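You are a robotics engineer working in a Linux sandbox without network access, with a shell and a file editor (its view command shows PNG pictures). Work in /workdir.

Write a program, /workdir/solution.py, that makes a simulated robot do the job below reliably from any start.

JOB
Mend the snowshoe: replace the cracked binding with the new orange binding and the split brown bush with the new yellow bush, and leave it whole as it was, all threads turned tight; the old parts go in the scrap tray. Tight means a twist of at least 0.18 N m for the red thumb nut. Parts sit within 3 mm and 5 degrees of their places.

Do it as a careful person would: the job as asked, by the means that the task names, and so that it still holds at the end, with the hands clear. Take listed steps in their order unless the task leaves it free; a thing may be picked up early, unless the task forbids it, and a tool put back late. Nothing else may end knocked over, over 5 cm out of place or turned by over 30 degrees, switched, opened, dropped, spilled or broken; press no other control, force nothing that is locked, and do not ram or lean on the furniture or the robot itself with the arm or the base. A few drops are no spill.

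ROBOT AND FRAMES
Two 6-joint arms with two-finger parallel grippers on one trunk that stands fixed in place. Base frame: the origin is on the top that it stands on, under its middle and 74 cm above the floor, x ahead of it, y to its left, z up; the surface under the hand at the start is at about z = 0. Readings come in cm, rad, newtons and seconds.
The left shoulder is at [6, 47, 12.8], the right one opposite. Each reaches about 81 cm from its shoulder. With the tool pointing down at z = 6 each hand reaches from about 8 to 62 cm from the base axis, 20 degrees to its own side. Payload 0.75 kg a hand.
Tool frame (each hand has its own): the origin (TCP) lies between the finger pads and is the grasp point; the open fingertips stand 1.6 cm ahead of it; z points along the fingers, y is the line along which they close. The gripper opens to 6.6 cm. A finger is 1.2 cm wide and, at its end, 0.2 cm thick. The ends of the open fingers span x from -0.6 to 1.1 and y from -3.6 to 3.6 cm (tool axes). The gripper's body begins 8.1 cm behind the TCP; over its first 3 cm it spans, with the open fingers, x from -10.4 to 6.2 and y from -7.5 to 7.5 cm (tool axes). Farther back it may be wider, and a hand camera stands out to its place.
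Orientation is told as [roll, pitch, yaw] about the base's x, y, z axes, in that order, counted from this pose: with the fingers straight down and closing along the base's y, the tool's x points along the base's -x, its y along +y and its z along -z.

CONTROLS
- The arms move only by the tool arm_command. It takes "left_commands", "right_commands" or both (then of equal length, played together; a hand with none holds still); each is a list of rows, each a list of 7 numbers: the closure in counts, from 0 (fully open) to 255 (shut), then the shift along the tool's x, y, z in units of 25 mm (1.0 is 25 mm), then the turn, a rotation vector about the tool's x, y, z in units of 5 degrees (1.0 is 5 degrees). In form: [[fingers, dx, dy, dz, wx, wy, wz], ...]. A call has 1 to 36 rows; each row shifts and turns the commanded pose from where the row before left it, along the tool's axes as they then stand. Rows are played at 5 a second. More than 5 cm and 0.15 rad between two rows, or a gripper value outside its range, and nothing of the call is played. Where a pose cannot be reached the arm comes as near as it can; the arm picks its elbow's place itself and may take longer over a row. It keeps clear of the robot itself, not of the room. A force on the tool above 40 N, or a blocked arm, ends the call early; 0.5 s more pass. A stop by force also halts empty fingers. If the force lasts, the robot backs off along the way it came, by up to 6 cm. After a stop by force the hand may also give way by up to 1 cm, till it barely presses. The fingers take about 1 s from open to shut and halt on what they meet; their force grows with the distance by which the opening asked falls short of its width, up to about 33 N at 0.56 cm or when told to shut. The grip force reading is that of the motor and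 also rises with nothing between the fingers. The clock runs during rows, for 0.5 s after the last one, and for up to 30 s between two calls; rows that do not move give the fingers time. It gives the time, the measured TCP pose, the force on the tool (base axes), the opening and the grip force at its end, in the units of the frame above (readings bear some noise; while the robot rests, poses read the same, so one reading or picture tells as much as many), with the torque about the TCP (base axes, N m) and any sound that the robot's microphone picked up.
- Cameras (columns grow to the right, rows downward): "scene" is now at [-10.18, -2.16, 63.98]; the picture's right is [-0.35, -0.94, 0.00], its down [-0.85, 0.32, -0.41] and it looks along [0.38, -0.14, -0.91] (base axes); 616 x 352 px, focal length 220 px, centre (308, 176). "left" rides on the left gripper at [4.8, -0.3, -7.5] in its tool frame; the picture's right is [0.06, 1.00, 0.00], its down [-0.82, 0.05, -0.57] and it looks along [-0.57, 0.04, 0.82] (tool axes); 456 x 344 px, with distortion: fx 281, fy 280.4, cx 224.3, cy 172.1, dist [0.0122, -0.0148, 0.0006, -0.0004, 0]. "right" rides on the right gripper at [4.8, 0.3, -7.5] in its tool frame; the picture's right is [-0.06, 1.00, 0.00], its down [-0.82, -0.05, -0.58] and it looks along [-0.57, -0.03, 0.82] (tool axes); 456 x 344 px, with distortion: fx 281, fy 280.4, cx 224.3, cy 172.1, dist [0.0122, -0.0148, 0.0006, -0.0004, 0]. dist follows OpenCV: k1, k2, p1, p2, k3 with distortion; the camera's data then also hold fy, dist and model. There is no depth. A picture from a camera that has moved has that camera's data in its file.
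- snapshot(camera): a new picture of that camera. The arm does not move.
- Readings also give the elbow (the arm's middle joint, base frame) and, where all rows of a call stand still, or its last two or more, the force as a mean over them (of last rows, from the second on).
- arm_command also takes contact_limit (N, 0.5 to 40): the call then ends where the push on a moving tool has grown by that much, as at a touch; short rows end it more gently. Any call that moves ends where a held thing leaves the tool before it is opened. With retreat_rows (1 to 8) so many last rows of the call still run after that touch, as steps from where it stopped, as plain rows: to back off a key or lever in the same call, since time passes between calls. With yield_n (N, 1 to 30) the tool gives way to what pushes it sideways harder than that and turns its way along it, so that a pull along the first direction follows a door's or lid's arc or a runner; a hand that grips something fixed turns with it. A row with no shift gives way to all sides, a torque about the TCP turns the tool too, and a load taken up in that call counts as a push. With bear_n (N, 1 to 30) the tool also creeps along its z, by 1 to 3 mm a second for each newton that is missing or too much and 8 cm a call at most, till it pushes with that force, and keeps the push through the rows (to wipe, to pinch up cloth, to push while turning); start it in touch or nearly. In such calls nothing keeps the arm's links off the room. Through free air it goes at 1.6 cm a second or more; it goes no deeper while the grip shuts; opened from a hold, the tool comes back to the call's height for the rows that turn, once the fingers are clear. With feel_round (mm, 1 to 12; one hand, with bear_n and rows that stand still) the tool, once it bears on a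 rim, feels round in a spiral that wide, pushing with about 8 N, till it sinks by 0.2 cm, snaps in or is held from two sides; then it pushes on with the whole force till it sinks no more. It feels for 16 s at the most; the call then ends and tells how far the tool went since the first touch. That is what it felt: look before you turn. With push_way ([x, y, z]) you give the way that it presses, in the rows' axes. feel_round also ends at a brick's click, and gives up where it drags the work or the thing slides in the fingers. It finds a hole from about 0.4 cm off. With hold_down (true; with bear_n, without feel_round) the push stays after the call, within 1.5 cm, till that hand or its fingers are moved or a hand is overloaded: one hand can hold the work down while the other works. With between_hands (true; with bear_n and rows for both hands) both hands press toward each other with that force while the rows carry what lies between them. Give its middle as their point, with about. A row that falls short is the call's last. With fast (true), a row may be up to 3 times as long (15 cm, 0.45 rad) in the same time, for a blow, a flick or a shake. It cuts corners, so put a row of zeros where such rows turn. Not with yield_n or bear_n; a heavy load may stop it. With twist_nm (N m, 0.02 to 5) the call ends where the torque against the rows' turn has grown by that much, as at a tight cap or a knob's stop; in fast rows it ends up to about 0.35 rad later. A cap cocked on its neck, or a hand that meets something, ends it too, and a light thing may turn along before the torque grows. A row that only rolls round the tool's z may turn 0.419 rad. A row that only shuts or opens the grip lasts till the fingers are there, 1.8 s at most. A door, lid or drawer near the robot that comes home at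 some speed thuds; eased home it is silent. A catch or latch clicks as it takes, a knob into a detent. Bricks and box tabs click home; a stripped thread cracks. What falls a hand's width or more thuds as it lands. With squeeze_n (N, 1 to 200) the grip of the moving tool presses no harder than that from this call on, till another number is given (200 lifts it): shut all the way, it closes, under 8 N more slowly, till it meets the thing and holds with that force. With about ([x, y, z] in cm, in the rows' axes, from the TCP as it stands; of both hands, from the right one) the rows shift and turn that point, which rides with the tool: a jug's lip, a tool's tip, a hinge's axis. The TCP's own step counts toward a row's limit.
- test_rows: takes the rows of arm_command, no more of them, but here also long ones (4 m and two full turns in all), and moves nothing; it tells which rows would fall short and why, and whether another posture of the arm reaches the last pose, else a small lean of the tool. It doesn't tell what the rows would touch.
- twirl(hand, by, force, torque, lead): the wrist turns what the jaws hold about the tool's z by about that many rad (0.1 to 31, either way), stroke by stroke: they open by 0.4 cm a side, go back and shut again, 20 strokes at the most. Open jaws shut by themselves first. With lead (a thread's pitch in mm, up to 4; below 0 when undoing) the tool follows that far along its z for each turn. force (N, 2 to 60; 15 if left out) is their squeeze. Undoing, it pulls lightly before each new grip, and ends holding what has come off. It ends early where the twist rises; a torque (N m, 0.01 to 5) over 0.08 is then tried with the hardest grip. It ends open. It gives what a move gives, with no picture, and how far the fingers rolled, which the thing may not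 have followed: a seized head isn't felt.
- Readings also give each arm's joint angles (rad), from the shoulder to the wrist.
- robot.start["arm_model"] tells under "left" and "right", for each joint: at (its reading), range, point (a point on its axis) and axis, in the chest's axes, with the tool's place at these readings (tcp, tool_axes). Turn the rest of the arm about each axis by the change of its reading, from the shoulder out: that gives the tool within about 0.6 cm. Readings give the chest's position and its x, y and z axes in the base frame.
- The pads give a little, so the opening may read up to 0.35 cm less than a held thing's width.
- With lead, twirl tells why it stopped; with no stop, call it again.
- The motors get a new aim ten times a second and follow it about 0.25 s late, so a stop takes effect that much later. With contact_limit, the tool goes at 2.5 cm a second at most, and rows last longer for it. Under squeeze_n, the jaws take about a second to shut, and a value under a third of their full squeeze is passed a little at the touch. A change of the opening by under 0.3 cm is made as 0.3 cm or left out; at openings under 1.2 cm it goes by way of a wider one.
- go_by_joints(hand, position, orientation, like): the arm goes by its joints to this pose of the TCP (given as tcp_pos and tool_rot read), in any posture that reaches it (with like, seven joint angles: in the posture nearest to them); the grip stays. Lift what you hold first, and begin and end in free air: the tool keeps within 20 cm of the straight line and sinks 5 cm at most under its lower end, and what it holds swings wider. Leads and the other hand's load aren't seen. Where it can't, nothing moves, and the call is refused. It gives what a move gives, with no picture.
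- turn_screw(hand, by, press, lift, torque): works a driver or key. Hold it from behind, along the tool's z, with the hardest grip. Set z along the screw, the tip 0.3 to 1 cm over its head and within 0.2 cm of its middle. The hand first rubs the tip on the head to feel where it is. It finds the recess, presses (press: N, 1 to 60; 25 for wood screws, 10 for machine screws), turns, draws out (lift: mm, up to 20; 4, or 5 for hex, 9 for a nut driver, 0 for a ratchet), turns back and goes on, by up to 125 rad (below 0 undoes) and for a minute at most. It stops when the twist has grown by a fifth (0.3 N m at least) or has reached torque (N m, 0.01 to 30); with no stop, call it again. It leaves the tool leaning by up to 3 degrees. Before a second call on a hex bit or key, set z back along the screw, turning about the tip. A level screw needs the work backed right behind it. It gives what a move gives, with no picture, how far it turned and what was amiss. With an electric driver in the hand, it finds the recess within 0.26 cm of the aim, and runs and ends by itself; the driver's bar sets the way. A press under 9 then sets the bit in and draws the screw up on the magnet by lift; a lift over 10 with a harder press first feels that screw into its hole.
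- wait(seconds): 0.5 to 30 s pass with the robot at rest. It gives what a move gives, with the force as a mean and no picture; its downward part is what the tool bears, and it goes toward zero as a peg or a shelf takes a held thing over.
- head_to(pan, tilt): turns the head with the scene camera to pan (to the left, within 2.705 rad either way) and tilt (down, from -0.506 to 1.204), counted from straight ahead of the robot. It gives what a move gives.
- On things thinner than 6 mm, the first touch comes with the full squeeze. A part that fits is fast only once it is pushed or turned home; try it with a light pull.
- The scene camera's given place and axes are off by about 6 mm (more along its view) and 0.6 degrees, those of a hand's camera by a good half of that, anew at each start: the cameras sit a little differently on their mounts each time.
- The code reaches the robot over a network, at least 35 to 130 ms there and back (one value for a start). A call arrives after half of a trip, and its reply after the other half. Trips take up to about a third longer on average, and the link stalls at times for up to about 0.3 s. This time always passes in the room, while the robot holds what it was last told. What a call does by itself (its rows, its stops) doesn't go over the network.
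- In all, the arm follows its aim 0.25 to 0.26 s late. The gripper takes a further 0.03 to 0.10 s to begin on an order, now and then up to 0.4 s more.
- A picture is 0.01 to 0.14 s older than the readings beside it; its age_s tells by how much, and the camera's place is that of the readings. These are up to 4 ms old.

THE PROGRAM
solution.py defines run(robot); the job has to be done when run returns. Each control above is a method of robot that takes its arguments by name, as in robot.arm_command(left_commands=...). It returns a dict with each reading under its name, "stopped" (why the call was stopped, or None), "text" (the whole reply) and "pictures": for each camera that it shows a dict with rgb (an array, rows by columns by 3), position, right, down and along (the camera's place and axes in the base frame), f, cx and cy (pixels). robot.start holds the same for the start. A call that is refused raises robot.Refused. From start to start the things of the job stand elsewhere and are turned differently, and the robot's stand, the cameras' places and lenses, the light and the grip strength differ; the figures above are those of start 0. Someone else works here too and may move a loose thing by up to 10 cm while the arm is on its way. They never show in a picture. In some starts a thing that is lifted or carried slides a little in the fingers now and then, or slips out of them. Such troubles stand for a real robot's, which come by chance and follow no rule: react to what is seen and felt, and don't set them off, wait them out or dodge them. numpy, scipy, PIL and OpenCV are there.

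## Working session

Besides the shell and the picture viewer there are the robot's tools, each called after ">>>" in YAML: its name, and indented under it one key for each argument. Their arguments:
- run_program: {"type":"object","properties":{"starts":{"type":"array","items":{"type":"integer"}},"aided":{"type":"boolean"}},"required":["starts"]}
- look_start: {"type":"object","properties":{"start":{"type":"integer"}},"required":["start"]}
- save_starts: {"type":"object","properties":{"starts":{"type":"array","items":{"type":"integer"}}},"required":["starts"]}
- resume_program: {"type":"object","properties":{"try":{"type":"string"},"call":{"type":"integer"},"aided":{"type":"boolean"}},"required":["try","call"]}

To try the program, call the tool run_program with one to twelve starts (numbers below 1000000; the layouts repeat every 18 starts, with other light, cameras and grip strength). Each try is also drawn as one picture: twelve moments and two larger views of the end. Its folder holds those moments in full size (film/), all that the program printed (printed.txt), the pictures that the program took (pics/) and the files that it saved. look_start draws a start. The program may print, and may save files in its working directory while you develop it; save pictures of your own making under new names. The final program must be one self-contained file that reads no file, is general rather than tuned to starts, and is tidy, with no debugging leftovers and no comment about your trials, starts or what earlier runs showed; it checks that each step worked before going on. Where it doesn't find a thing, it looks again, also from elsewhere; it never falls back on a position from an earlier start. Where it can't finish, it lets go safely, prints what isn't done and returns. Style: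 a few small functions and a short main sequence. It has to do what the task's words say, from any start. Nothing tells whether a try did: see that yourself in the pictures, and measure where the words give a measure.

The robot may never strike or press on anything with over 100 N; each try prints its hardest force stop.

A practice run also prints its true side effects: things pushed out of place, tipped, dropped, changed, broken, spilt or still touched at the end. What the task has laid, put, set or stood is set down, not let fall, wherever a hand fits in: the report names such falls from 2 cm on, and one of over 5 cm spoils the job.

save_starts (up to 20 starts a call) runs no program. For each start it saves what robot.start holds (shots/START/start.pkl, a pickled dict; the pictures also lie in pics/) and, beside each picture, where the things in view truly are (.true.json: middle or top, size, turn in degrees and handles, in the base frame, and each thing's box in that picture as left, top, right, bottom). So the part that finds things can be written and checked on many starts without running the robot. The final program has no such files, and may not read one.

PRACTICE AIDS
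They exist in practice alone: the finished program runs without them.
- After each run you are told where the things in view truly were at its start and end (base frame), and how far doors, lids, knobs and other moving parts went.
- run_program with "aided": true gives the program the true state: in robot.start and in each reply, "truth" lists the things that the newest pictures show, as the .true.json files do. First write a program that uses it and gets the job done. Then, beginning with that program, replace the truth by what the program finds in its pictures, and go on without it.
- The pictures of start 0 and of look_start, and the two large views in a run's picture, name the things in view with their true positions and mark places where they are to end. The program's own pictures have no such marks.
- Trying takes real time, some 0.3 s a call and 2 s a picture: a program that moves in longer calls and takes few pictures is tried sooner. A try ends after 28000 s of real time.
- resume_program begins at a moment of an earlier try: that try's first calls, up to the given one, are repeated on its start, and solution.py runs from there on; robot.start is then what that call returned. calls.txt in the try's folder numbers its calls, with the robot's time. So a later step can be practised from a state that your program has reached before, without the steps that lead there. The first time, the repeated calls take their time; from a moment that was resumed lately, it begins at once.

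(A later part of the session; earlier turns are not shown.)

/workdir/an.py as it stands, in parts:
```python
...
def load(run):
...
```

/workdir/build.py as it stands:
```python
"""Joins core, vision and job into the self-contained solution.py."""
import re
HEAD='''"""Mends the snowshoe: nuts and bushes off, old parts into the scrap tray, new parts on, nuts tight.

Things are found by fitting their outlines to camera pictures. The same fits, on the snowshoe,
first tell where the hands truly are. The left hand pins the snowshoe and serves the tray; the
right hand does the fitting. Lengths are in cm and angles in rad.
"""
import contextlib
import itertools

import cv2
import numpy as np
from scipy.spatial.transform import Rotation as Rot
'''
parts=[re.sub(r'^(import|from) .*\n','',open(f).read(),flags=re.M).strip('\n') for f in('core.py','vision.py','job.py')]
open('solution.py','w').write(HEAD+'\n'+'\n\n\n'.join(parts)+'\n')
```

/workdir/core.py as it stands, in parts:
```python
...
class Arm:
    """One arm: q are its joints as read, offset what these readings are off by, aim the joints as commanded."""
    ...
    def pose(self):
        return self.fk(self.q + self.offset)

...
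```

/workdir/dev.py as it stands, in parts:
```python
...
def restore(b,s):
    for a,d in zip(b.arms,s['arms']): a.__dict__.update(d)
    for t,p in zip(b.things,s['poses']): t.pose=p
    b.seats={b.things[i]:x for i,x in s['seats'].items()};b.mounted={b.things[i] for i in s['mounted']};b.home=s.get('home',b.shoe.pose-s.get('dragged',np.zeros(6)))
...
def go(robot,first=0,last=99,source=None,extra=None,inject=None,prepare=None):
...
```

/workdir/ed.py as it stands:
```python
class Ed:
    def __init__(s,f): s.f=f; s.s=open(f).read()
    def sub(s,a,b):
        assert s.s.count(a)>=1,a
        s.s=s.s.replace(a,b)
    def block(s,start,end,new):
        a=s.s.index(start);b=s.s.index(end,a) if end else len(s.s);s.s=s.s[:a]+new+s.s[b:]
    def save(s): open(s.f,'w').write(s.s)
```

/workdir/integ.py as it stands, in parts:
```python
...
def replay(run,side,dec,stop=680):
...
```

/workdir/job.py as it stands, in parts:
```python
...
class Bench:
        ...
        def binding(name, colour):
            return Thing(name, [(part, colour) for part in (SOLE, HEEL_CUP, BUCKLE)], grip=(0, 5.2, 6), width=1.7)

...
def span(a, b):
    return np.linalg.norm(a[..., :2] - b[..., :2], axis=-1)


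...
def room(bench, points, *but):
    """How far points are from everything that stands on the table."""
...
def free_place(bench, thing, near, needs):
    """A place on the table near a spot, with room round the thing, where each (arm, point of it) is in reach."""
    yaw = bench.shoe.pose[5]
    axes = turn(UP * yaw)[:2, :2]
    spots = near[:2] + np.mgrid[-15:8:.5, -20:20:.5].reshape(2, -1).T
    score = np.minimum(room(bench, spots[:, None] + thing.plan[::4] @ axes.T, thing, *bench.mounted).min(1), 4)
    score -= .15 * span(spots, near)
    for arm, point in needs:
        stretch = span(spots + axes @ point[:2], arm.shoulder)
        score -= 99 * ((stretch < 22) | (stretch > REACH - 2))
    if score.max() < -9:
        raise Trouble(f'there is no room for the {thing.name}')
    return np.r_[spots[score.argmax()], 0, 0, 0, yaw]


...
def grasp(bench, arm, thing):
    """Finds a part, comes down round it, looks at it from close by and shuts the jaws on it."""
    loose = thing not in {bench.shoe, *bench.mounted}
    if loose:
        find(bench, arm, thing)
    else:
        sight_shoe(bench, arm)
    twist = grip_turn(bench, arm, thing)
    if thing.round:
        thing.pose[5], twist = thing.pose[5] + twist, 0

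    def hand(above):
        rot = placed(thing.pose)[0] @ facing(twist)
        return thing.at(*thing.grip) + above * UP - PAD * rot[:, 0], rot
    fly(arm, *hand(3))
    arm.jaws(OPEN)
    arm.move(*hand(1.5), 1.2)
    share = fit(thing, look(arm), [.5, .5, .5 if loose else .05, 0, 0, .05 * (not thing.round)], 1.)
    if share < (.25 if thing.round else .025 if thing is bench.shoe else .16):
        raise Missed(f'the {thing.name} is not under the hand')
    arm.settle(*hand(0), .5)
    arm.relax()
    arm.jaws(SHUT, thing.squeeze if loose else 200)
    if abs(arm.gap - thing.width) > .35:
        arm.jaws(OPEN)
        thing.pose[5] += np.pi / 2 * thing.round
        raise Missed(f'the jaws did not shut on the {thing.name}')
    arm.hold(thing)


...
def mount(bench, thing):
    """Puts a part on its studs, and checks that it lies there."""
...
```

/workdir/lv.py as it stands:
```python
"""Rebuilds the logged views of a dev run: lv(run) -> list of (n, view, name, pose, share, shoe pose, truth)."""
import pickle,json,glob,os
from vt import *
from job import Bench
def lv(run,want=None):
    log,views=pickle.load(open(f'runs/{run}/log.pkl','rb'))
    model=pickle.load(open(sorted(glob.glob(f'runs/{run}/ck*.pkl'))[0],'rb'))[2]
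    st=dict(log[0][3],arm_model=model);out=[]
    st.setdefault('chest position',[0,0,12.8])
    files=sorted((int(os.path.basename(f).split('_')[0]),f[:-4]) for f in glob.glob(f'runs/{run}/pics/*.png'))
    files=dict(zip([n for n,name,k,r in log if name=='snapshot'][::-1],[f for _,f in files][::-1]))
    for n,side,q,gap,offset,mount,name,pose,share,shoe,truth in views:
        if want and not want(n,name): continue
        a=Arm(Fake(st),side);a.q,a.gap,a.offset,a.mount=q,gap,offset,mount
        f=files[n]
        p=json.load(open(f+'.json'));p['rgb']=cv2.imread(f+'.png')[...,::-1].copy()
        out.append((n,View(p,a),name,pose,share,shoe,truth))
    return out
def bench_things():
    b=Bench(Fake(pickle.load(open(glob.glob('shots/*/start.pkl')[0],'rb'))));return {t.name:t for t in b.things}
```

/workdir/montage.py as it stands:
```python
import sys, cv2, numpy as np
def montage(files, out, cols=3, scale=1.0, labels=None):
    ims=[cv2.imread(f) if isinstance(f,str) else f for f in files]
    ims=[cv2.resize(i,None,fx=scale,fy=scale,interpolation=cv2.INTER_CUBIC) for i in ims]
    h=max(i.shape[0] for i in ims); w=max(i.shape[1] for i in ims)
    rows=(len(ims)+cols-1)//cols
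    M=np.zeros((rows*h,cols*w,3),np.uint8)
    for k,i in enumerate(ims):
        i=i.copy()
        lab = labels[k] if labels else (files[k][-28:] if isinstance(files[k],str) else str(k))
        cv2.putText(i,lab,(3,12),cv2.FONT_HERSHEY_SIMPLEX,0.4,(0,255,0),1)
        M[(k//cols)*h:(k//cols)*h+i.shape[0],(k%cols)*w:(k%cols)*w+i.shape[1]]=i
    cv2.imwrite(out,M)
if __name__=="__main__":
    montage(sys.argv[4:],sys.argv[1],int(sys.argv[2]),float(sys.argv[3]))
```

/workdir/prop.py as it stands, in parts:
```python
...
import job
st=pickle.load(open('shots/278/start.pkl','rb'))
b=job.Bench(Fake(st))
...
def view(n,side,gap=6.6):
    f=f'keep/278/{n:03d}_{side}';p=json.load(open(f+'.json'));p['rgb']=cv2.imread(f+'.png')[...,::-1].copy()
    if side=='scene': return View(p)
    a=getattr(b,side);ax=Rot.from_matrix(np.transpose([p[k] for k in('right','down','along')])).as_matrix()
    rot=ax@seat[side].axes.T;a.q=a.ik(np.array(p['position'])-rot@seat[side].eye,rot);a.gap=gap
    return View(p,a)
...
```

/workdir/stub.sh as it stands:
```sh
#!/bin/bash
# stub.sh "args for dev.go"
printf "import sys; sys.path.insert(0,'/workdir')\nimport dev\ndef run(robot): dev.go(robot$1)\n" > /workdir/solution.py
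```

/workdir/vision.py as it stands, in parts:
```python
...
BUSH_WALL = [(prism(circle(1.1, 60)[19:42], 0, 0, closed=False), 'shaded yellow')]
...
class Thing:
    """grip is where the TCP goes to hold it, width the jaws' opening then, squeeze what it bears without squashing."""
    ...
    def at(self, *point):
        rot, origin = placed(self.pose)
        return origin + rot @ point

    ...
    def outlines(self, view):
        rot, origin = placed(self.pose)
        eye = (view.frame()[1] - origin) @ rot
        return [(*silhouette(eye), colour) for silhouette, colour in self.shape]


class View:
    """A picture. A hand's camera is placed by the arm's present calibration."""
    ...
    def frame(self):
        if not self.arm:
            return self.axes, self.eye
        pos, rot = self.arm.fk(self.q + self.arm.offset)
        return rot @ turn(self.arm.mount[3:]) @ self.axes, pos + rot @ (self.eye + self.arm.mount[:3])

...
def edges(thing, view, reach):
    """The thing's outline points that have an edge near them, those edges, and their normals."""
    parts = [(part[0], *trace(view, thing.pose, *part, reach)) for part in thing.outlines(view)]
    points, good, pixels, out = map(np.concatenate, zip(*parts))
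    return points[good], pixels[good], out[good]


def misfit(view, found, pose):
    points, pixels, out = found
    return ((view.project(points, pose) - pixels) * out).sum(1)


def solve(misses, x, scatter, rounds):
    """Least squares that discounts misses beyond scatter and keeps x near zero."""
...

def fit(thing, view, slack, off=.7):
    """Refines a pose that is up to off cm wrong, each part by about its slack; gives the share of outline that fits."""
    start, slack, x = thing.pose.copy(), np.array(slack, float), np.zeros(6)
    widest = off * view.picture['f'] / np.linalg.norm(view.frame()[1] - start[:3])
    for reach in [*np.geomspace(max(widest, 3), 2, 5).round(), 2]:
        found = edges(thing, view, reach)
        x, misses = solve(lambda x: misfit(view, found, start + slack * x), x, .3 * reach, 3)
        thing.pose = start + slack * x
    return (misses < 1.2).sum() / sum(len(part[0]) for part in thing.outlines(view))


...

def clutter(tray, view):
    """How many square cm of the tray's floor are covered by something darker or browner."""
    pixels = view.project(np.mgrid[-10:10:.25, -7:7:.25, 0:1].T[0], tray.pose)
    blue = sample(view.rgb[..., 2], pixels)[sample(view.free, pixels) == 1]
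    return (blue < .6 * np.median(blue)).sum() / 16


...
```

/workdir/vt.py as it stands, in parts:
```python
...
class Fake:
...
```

View /workdir/tmp.png

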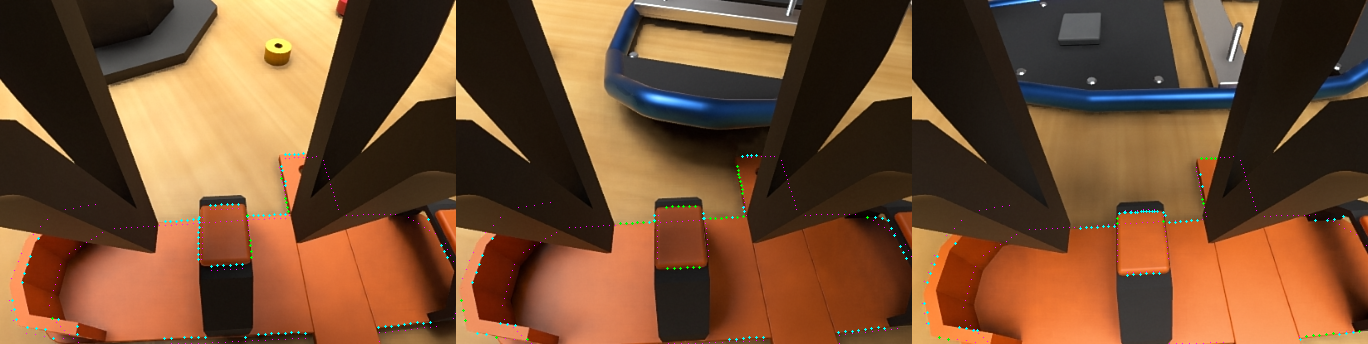

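```bash
cd /workdir && nproc && cat > replay.py <<'EOF'
"""replay.py RUN: replays a logged dev run offline and saves every fit call's inputs to /tmp/fits/RUN.pkl"""
import sys,os,pickle,glob,json,cv2,copy,numpy as np
sys.path.insert(0,'/workdir')
run=sys.argv[1];D=f'/workdir/runs/{run}'
log,_=pickle.load(open(D+'/log.pkl','rb'));n0,s0,model=pickle.load(open(D+'/ck0.pkl','rb'))
files=sorted((int(os.path.basename(f).split('_')[0]),f[:-4]) for f in glob.glob(D+'/pics/*.png'))
files=dict(zip([n for n,name,k,r in log if name=='snapshot'][::-1],[f for _,f in files][::-1]))
class Tape:
    class Refused(Exception):pass
    def __init__(s): s.i=0;s.start=dict(log[0][3],arm_model=model);s.start.setdefault('chest position',[0,0,12.8])
    def __getattr__(s,name):
        def f(**k):
            n,nm,kk,r=log[s.i];s.i+=1;assert nm==name,(n,nm,name);r=dict(r)
            if nm=='snapshot':
                p=json.load(open(files[n]+'.json'));p['rgb']=cv2.imread(files[n]+'.png')[...,::-1].copy();r['pictures']={k['camera']:p}
            return r
        return f
import dev,job,vision
tape=Tape();calls=[];fit=vision.fit
def spy(t,v,slack,off=.7):
    p=t.pose.copy();s=fit(t,v,slack,off);f=sys._getframe(1)
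    while f.f_code.co_name=='g': f=f.f_back
    a=v.arm;calls.append(dict(n=tape.i,who=f.f_code.co_name,name=t.name,wall=t.shape is vision.BUSH_WALL,start=p,slack=slack,off=off,share=s,end=t.pose.copy(),pic=v.picture,side=a.side,q=v.q,gap=a.gap,offset=a.offset.copy(),mount=a.mount.copy(),truth=log[tape.i-1][3].get('truth')))
    return s
vision.fit=job.fit=spy
B=dev.Bench
def bench(R):
    b=B(R);dev.restore(b,s0);return b
dev.Bench=bench
os.makedirs(f'/tmp/rp/{run}',exist_ok=True);os.chdir(f'/tmp/rp/{run}')
dev.go(tape,**eval(f'dict({sys.argv[2]})'))
os.makedirs('/workdir/fits',exist_ok=True);pickle.dump((tape.start,calls),open(f'/workdir/fits/{run}.pkl','wb'))
EOF
time (ls runs | grep ^056 | OMP_NUM_THREADS=1 xargs -P 2 -I{} sh -c "python3 replay.py {} \"last=5,inject='bind'\" | tail -1"); du -sh fits
```

```text
2
done 382 702.7 0@0 1@39 2@193 3@257 4@332
done 399 751.0 0@0 1@39 2@187 3@251 4@324
FAILED 451 795.7 Trouble(Missed('the orange binding is not under the hand')) 0@0 1@39 2@197 3@262 4@334
done 431 748.3 0@0 1@39 2@186 3@249 4@360
done 384 720.7 0@0 1@39 2@191 3@260 4@334
done 410 729.4 0@0 1@39 2@189 3@254 4@332
done 389 735.0 0@0 1@39 2@212 3@260 4@301
done 413 726.8 0@0 1@41 2@190 3@253 4@326
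done 328 606.7 0@0 1@39 2@187 3@236 4@276
done 390 702.7 0@0 1@39 2@190 3@254 4@337
done 375 673.3 0@0 1@41 2@188 3@251 4@323
done 380 711.7 0@0 1@39 2@209 3@257 4@310
392M	fits
real	0m59.513s
user	1m46.967s
sys	0m3.326s
```

```bash
cd /workdir && cat > fv.py <<'EOF'
"""fit variants on recorded fit calls"""
from lv import *
import vision,collections
from multiprocessing import Pool
def calls(f):
    st,C=pickle.load(open(f,'rb'));T=bench_things();cache={}
    for c in C:
        a=Arm(Fake(st),c['side']);a.q,a.gap,a.offset,a.mount=c['q'],c['gap'],c['offset'],c['mount']
        t=Thing('w',BUSH_WALL) if c['wall'] else T[c['name']]
        yield c,t,View(c['pic'],a)
def one(f):
    out=[]
    for c,t,v in calls(f):
        res=[]
        for k in(1,.5,.3):
            t.pose=c['start'].copy();s=fit(t,v,c['slack'],c['off']*k);res.append(np.r_[s,t.at(*t.grip)])
        out.append((f[5:-4],c['n'],c['who'],c['name'],np.array(res),np.linalg.norm((c['end']-c['start'])[:3])))
    return out
if __name__=='__main__':
    with Pool(2) as p: O=sum(p.map(one,sorted(glob.glob('fits/*.pkl'))),[])
    pickle.dump(O,open('/tmp/fv.pkl','wb'))
    G=collections.defaultdict(list)
    for o in O: G[o[2],o[3]].append(o)
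    for k,L in sorted(G.items()):
        R=np.array([o[4] for o in L]);print(k,len(L),'share min/med',R[:,0,0].min().round(2),np.median(R[:,0,0]).round(2),'shift med/max',np.round([np.median([o[5] for o in L]),max(o[5] for o in L)],2))
        for o in L:
            r=o[4];d=np.linalg.norm(r[:,1:]-r[0,1:],axis=1)
            if k[0] not in('calibrate','fit_any_way') and d.max()>.06: print('     ',o[0],o[1],r[:,0],d)
EOF
time OMP_NUM_THREADS=1 python3 fv.py
```

```text
('action', 'orange binding') 11 share min/med 0.34 0.45 shift med/max [0.14 0.24]
('calibrate', 'snowshoe') 156 share min/med 0.1 0.25 shift med/max [0.61 2.31]
('fit_any_way', 'cracked binding') 222 share min/med 0.06 0.33 shift med/max [0.44 3.1 ]
('fit_any_way', 'orange binding') 176 share min/med 0.09 0.4 shift med/max [0.43 3.55]
('fit_any_way', 'scrap tray') 102 share min/med 0.38 0.45 shift med/max [0.47 1.04]
('follow_shoe', 'snowshoe') 175 share min/med 0.03 0.27 shift med/max [0.31 1.74]
      056_start286 41 [0.12 0.11 0.12] [0.   0.02 0.19]
      056_start287 418 [0.03 0.03 0.03] [0.   0.77 0.79]
      056_start288 356 [0.13 0.1  0.11] [0.   0.19 0.19]
      056_start289 41 [0.32 0.3  0.29] [0.   0.   0.06]
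      056_start290 399 [0.03 0.03 0.03] [0.   0.1  0.05]
      056_start291 369 [0.05 0.04 0.04] [0.  0.9 0.9]
('grasp', 'cracked binding') 50 share min/med 0.01 0.32 shift med/max [0.25 0.46]
      056_start286 282 [0.21 0.21 0.23] [0.   0.   0.28]
      056_start286 318 [0.24 0.24 0.24] [0.  0.1 0.1]
      056_start287 275 [0.28 0.26 0.26] [0.   0.22 0.22]
      056_start287 308 [0.16 0.16 0.14] [0.   0.01 0.23]
      056_start287 317 [0.15 0.14 0.13] [0.   0.01 0.24]
      056_start287 326 [0.14 0.16 0.13] [0.   0.16 0.25]
      056_start287 335 [0.14 0.15 0.14] [0.   0.   0.27]
      056_start288 261 [0.32 0.35 0.35] [0.   0.11 0.09]
      056_start288 318 [0.29 0.28 0.28] [0.   0.17 0.18]
      056_start289 267 [0.31 0.31 0.33] [0.   0.   0.17]
      056_start289 283 [0.37 0.38 0.37] [0.   0.   0.16]
      056_start289 305 [0.31 0.29 0.26] [0.   0.   0.14]
      056_start291 269 [0.28 0.28 0.31] [0.   0.   0.19]
      056_start293 261 [0.32 0.34 0.33] [0.   0.12 0.12]
      056_start293 274 [0.01 0.02 0.01] [0.   0.4  0.27]
      056_start293 305 [0.31 0.28 0.26] [0.   0.01 0.11]
      056_start295 283 [0.05 0.05 0.05] [0.   0.23 0.26]
('grasp', 'orange binding') 35 share min/med 0.02 0.29 shift med/max [0.28 0.85]
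      056_start278 345 [0.27 0.33 0.33] [0.   0.33 0.33]
      056_start278 362 [0.29 0.34 0.34] [0.   0.34 0.34]
      056_start285 379 [0.29 0.33 0.32] [0.   0.13 0.13]
      056_start286 366 [0.18 0.26 0.25] [0.   0.48 0.48]
      056_start286 391 [0.15 0.24 0.25] [0.   0.53 0.53]
      056_start286 427 [0.16 0.28 0.28] [0.  0.4 0.4]
      056_start286 451 [0.15 0.24 0.24] [0.   0.53 0.53]
      056_start287 373 [0.24 0.33 0.32] [0.   0.35 0.35]
      056_start287 411 [0.25 0.29 0.3 ] [0.   0.37 0.37]
      056_start288 388 [0.26 0.31 0.35] [0.   0.17 0.17]
      056_start289 347 [0.26 0.37 0.38] [0.   0.43 0.42]
      056_start289 364 [0.33 0.4  0.4 ] [0.   0.13 0.13]
      056_start290 339 [0.26 0.35 0.36] [0.   0.34 0.34]
      056_start290 358 [0.29 0.37 0.36] [0.   0.48 0.48]
      056_start290 379 [0.02 0.01 0.  ] [0.   0.98 0.85]
      056_start290 392 [0.28 0.38 0.38] [0.  0.2 0.2]
      056_start291 332 [0.2  0.35 0.35] [0.   0.58 0.58]
      056_start291 354 [0.17 0.16 0.17] [0.   0.61 0.61]
      056_start292 289 [0.27 0.38 0.38] [0.   0.39 0.39]
      056_start293 367 [0.34 0.38 0.38] [0.   0.07 0.07]
      056_start294 336 [0.29 0.33 0.35] [0.   0.14 0.13]
      056_start294 353 [0.29 0.34 0.34] [0.   0.12 0.12]
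('grasp', 'sound bush') 12 share min/med 0.8 0.88 shift med/max [0.06 0.11]
('grasp', 'split bush') 21 share min/med 0.62 0.76 shift med/max [0.07 0.39]
('inspect', 'orange binding') 29 share min/med 0.07 0.27 shift med/max [0.14 0.68]
      056_start286 373 [0.07 0.07 0.07] [0.   0.02 0.51]
      056_start286 434 [0.09 0.07 0.07] [0.   0.22 0.45]
      056_start287 418 [0.24 0.25 0.24] [0.   0.2  0.16]
      056_start287 422 [0.28 0.29 0.24] [0.   0.01 0.23]
      056_start291 361 [0.14 0.07 0.05] [0.   0.27 0.22]
      056_start291 366 [0.13 0.12 0.13] [0.   0.03 0.3 ]
      056_start291 369 [0.15 0.16 0.14] [0.   0.05 0.27]
      056_start291 374 [0.23 0.18 0.16] [0.   0.48 0.43]
('is_seated', 'nut') 24 share min/med 0.78 0.92 shift med/max [0.3  0.38]
('nut_height', 'nut') 192 share min/med 0.73 0.91 shift med/max [0.1  0.18]
('sight', 'new bush') 12 share min/med 0.82 0.91 shift med/max [0.34 0.49]
      056_start288 37 [0.91 0.33 0.33] [0.   0.56 0.56]
      056_start293 37 [0.93 0.93 0.33] [0.   0.   0.56]
('sight', 'split bush') 9 share min/med 0.93 0.96 shift med/max [0.52 0.59]
      056_start289 242 [0.96 0.96 0.27] [0.   0.   0.41]
      056_start294 233 [0.96 0.93 0.29] [0.   0.02 0.37]
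real	0m48.741s
user	1m30.334s
sys	0m0.881s
```

```bash
cd /workdir && grep -h "LANDED" runs/056_*/log.txt | cut -c1-80 | tr -s ' ' | paste - - -; awk '$1>=300 && $1<=358' runs/056_start287/log.txt | grep "fit \|!!\|INJ\|LAND\|raised\|search" | cut -c1-170; grep -n '!!' runs/056_start287/log.txt | cut -c1-200
```

```text
 270 509.2 LANDED ([29.1, -8.3, 4.7], 0)	 307 577.4 LANDED ([22.8, 11.8, 3.5], 8)	 350 655.6 LANDED ([40.9, -34.6, 2.7], 0)
 263 509.8 LANDED ([26.7, -1.3, 4.0], 13)	 299 578.5 LANDED ([28.9, 17.9, 5.7], 12)	 343 660.4 LANDED ([44.2, -24.7, 5.8], 24)
 274 492.7 LANDED ([16.4, 1.8, 2.7], 0)	 306 554.2 LANDED ([24.5, 24.5, 4.4], 14)	 354 640.2 LANDED ([40.5, -38.5, 2.7], 0)
 261 479.5 LANDED ([31.7, -14.7, 6.5], 11)	 300 550.2 LANDED ([35.6, 24.5, 3.1], 0)	 379 673.4 LANDED ([43.7, -29.8, 4.6], 17)
 268 492.7 LANDED ([33.0, -3.1, 6.2], 11)	 308 564.3 LANDED ([35.9, 14.6, 4.3], 0)	 350 640.8 LANDED ([38.0, -6.9, 6.9], 13)
 273 516.4 LANDED ([19.4, -7.3, 3.6], 9)	 310 589.0 LANDED ([33.5, 21.4, 4.3], 13)	 352 668.7 LANDED ([37.2, -44.7, 2.7], 0)
 266 486.3 LANDED ([29.2, -8.7, 4.4], 10)	 301 549.7 LANDED ([26.1, 9.4, 5.4], 19)	 344 626.2 LANDED ([40.6, -41.9, 5.9], 19)
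 276 538.9 LANDED ([42.8, 15.7, 3.6], 6)	 320 624.9 LANDED ([28.1, -9.9, 6.7], 16)	 250 475.3 LANDED ([38.5, 16.8, 4.2], 10)
 295 559.6 LANDED ([34.5, -6.4, 4.8], 3)	 266 494.4 LANDED ([15.1, 4.2, 2.7], 0)	 310 574.9 LANDED ([28.9, 15.7, 4.9], 13)
 355 654.9 LANDED ([42.9, -13.1, 4.9], 4)	 265 483.7 LANDED ([18.1, -0.3, 2.7], 0)	 300 548.1 LANDED ([33.7, 22.8, 3.1], 0)
 341 624.5 LANDED ([44.6, -41.2, 2.7], 0)	 273 528.8 LANDED ([34.6, 36.5, 4.5], 15)	 328 628.1 LANDED ([41.1, -16.2, 4.8], 16)
 300  550.2      LANDED ([35.6, 24.5, 3.1], 0)
 300  550.2      raised Missed('the cracked binding slipped out')
 304  555.1        search cracked binding r14 0.57 [31.94 23.77 -1.39]
 304  555.1        fit cracked binding 0.58 [32.08 23.99  0.12] [  0.1   0.7 -81.2] err [-0.6  0.4 -2.8] truetilt 0
 308  560.9      fit cracked binding 0.16 [32.02 23.93 -0.22] [  0.1   0.7 -81.4] err [-1.2 -0.2 -6.2] truetilt 0
 308  560.9      raised Missed('the cracked binding is not under the hand')
 313  567.3        search cracked binding r14 0.64 [32.24 23.81 -1.4 ]
 313  567.3        fit cracked binding 0.59 [32.12 23.97  0.12] [  0.    0.5 -81.3] err [-0.2  0.1 -2.8] truetilt 0
 317  572.9      fit cracked binding 0.15 [32.05 23.9  -0.23] [  0.    0.5 -81.4] err [-1.  -0.5 -6.3] truetilt 0
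 317  572.9      raised Missed('the cracked binding is not under the hand')
 322  579.2        search cracked binding r14 0.61 [32.02 23.72 -1.38]
 322  579.2        fit cracked binding 0.58 [32.08 23.98  0.09] [  0.    0.5 -81.3] err [-0.7  0.2 -3.1] truetilt 0
 326  585.0      fit cracked binding 0.14 [31.95 23.9  -0.03] [  0.    0.5 -81.4] err [-2.  -0.6 -4.3] truetilt 0
 326  585.0      raised Missed('the cracked binding is not under the hand')
 331  591.3        search cracked binding r14 0.61 [31.98 23.91 -1.4 ]
 331  591.3        fit cracked binding 0.59 [32.1  23.94  0.11] [  0.    0.6 -81.2] err [-0.4 -0.1 -2.9] truetilt 0
 335  596.9      fit cracked binding 0.14 [32.04 23.9  -0.28] [  0.    0.6 -81.4] err [-1.  -0.5 -6.8] truetilt 0
 335  596.9      raised Missed('the cracked binding is not under the hand')
 340  603.1        search cracked binding r14 0.61 [32.12 23.73 -1.39]
 340  603.1        fit cracked binding 0.57 [32.07 24.    0.14] [  0.1   0.5 -81.2] err [-0.8  0.4 -2.6] truetilt 0
 344  608.9      fit cracked binding 0.16 [32.1  23.89 -0.25] [  0.1   0.5 -81.4] err [-0.5 -0.6 -6.5] truetilt 0
434: 398  702.4        !! stopped in row 7 (right hand): the force on the tool passed its limit at 40 N (the readings are from after the stop); the commanded pose is now the measured one
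```

```bash
cd /workdir && python3 - <<'EOF'
from ed import Ed
e=Ed('vision.py')
e.block('def fit(thing','def clutter','''def refine(thing, view, start, slack, off):
    """Draws the outline from a start onto the edges within off cm; gives the share of it that fits, and the pose."""
    thing.pose, x = start, np.zeros(6)
    widest = off * view.picture['f'] / np.linalg.norm(view.frame()[1] - start[:3])
    for reach in [*np.geomspace(max(widest, 3), 2, 5).round(), 2]:
        found = edges(thing, view, reach)
        x, misses = solve(lambda x: misfit(view, found, start + slack * x), x, .3 * reach, 3)
        thing.pose = start + slack * x
    return (misses < 1.2).sum() / sum(len(part[0]) for part in thing.outlines(view)), thing.pose


def keep_best(thing, tries):
    share, thing.pose = max(tries, key=lambda one: one[0])
    return share


def fit(thing, view, slack, off=.7):
    """Mends a pose that is up to off cm wrong, each part by about its slack; gives the share of outline that fits."""
    start = thing.pose
    return keep_best(thing, [refine(thing, view, start, slack, reach) for reach in (off, .4 * off)])


def fit_any_way(thing, view, propped):
    """Fits a long thing as it lies and end for end, and also leaning if it may be propped up."""
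    pose = thing.pose * [1, 1, propped, propped, propped, 1]
    starts = pose, pose - [0, 0, 0, 0, 0, np.copysign(np.pi, pose[5])]
    slacks = [[1, 1, .2, 0, 0, .1]] + [[1, 1, 1.5, .15, .15, .1]] * int(propped)
    return keep_best(thing, [refine(thing, view, start, slack, .7) for slack in slacks for start in starts])


''')
e.save()
EOF
cat > fv2.py <<'EOF'
from fv import *
def one(f):
    out=[];rng=np.random.default_rng(0)
    for c,t,v in calls(f):
        if c['who']!='grasp' or c['share']<.1: continue
        t.pose=c['start'].copy();s0=fit(t,v,c['slack'],c['off']);g=t.at(*t.grip);res=[]
        for _ in range(16):
            a,r=rng.uniform(0,7),rng.uniform(1.5,8)
            t.pose=c['start']+[r*np.cos(a),r*np.sin(a),0,0,0,0];s=fit(t,v,c['slack'],c['off']);res.append((s,span(t.at(*t.grip),g)))
        out.append((c['name'],s0,np.array(res)))
    return out
from job import span
with Pool(2) as p: O=sum(p.map(one,sorted(glob.glob('fits/*.pkl'))),[])
for name in sorted({o[0] for o in O}):
    S=np.sort([o[1] for o in O if o[0]==name]);F=np.concatenate([o[2] for o in O if o[0]==name]);F=F[F[:,1]>1,0]
    print(name,'true',S[:10],'false n',len(F),'over .10 .12 .14 .16 .2:',[(F>x).mean().round(3) for x in(.1,.12,.14,.16,.2)])
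EOF
OMP_NUM_THREADS=1 python3 fv2.py; awk '$1>=384 && $1<=402' runs/056_start287/log.txt | cut -c1-190
```

```text
cracked binding true [0.14 0.15 0.16 0.16 0.16 0.16 0.18 0.21 0.21 0.24] false n 750 over .10 .12 .14 .16 .2: [np.float64(0.124), np.float64(0.08), np.float64(0.033), np.float64(0.017), np.float64(0.0)]
orange binding true [0.17 0.23 0.24 0.24 0.25 0.28 0.3  0.3  0.31 0.31] false n 536 over .10 .12 .14 .16 .2: [np.float64(0.084), np.float64(0.047), np.float64(0.028), np.float64(0.015), np.float64(0.006)]
sound bush true [0.8  0.82 0.82 0.84 0.87 0.87 0.89 0.89 0.91 0.91] false n 192 over .10 .12 .14 .16 .2: [np.float64(0.25), np.float64(0.151), np.float64(0.068), np.float64(0.026), np.float64(0.016)]
split bush true [0.64 0.67 0.67 0.67 0.67 0.67 0.67 0.67 0.69 0.71] false n 336 over .10 .12 .14 .16 .2: [np.float64(0.173), np.float64(0.098), np.float64(0.039), np.float64(0.018), np.float64(0.006)]
 384  680.6        mv r [ 32.01 -27.37  15.21] tilt[0.  0.3] q5=-0.04 e=[ -3 -25  -8   1   3  -5] Fz=-9.4 Tz=0.0 gap=6.6 miss [-0.1  1.8  2.1]
 385  680.6        search orange binding r14 0.51 [ 44.69 -33.79   0.18]
 385  680.6        fit orange binding 0.46 [ 42.99 -33.59   1.98] [-4.2 16.2  5.1] err [-10.8  -3.1   0.8] truetilt 17
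 386  682.6        mv r [ 36.38 -33.94  15.1 ] tilt[ 0.  -0.4] q5=-0.05 e=[-1  2 -9  0 -3 -1] Fz=-2.6 Tz=0.06 gap=6.6 miss [ 0.6 -1.7  1. ]
 387  682.6        search orange binding r14 0.71 [ 42.84 -33.61   0.08]
 387  682.6        fit orange binding 0.59 [ 42.98 -33.47   1.95] [-4.2 16.2  5.7] err [-10.9  -1.9   0.5] truetilt 17
 388  685.3      mv r [ 44.38 -27.77  10.82] tilt[-16.4  -4.2] q5=0.29 e=[ 2 -1 -8  1  2  2] Fz=-3.8 Tz=0.03 gap=6.6 miss [-0.1  0.8 -1.8]
 390  687.8      mv r [ 44.42 -27.85   8.85] tilt[-16.2  -4.2] q5=0.29 e=[-2  1  8 -2 -6 -4] Fz=6.3 Tz=-0.03 gap=4.51 miss [ 0.3 -0.1 -0.4]
 391  687.8      fit orange binding 0.34 [ 42.83 -33.53   2.01] [-4.2 16.2  5.9] err [-12.4  -2.5   1.1] truetilt 17
 392  689.7      mv r [ 44.26 -27.94   7.45] tilt[-16.  -4.] q5=0.28 e=[-1  3  5  2 -3 -4] Fz=6.5 Tz=0.02 gap=4.51 miss [ 0.3 -0.4 -0.1]
 394  691.6      shut r [ 44.26 -27.95   7.46] tilt[-16.   -3.8] q5=0.28 e=[  2 -18  -2  -3  -1   2] Fz=-0.5 Tz=-0.03 gap=1.7
 394  691.6    put_aside right
 394  691.6      set_down right [ 16.38 -31.38   0.     0.     0.     0.02]
 395  694.6        mv r [ 44.24 -27.96  13.5 ] tilt[-15.9  -3.8] q5=0.29 e=[  1 -37 -12   3   6   2] Fz=-9.9 Tz=0.0 gap=1.7 miss [-0.2 -0.  -0. ]
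 396  698.2        mv r [ 16.59 -26.37  13.49] tilt[0.2 0.2] q5=1.03 e=[  1 -17   4   0  -4   2] Fz=3.5 Tz=0.03 gap=1.7 miss [ 0.  -1.5 -0.1]
 397  700.5        mv r [ 16.65 -26.29   7.47] tilt[0.2 0.5] q5=1.02 e=[-1  5  5  3 -6 -1] Fz=11.9 Tz=0.02 gap=1.7 miss [ 0.6 -0.7  2.6]
 398  702.4        !! stopped in row 7 (right hand): the force on the tool passed its limit at 40 N (the readings are from after the stop); the commanded pose is now the measured one
 398  702.4        mv r [ 16.79 -25.83   6.71] tilt[0.8 1.9] q5=1.04 e=[0 0 0 0 0 0] Fz=-5.7 Tz=0.0 gap=1.56 miss [ 2.   3.9 11. ]
 401  705.1    pin_shoe
 401  705.1      sight_shoe right
 402  706.9        mv r [ 16.8  -25.78  11.33] tilt[1.4 2.4] q5=1.04 e=[ -4 -14  -9   5   3  -5] Fz=-9.9 Tz=-0.01 gap=4.56 miss [-0.3  0.6  3.3]
```

```bash
cd /workdir && python3 - <<'EOF'
from ed import Ed
e=Ed('job.py')
e.sub('''    score = np.minimum(room(bench, spots[:, None] + thing.plan[::4] @ axes.T, thing, *bench.mounted).min(1), 4)
    score -= .15 * span(spots, near)
''','''    rim_and_spine = np.r_[thing.plan[::4], thing.plan[::4] * [0, 1]]
    clear = room(bench, spots[:, None] + rim_and_spine @ axes.T, thing, *bench.mounted).min(1)
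    score = np.minimum(clear, 4) - 4 * (clear == 0) - .15 * span(spots, near)
''')
e.sub("bench.shoe else .16)","bench.shoe else .15)")
e.save()
EOF
cat > fp.py <<'EOF'
"""free_place old vs new on the checkpoints of all logged runs"""
import glob,pickle,sys,numpy as np,dev,job,job_v7
from vt import Fake
st=pickle.load(open('shots/278/start.pkl','rb'));n=0
for f in sorted(glob.glob('runs/0[3-5]*/ck[13].pkl')):
    _,s,_=pickle.load(open(f,'rb'));b=job.Bench(Fake(st));dev.restore(b,s)
    if f.endswith('1.pkl'):
        needs=[(b.right,np.array([5.8,0,0])),(b.right,b.binding.grip)]
        if not any(job.span(b.shoe.at(*p),a.shoulder)>57 for a,p in needs): continue
        args=(b,b.shoe,b.shoe.pose,needs)
    else:
        if job.span(b.cracked.at(*b.cracked.grip),b.left.shoulder)<=56: continue
        args=(b,b.cracked,np.array([15,-2]),[(a,b.cracked.grip) for a in b.arms])
    o,w=job_v7.free_place(*args),job.free_place(*args);n+=1
    if job.span(o,w)>.1: print(f,args[1].name,o[:2],w[:2],'shoe',b.shoe.pose[:2],[t.pose[:2].round() for t in(b.new_bush,b.old_bush,*b.nuts,b.binding)])
print(n)
EOF
python3 fp.py
```

```text
75
```

```bash
cd /workdir; python3 build.py && cp solution.py solution_057.py; ./stub.sh ",inject='bind'"
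```

```text
(no output)
```

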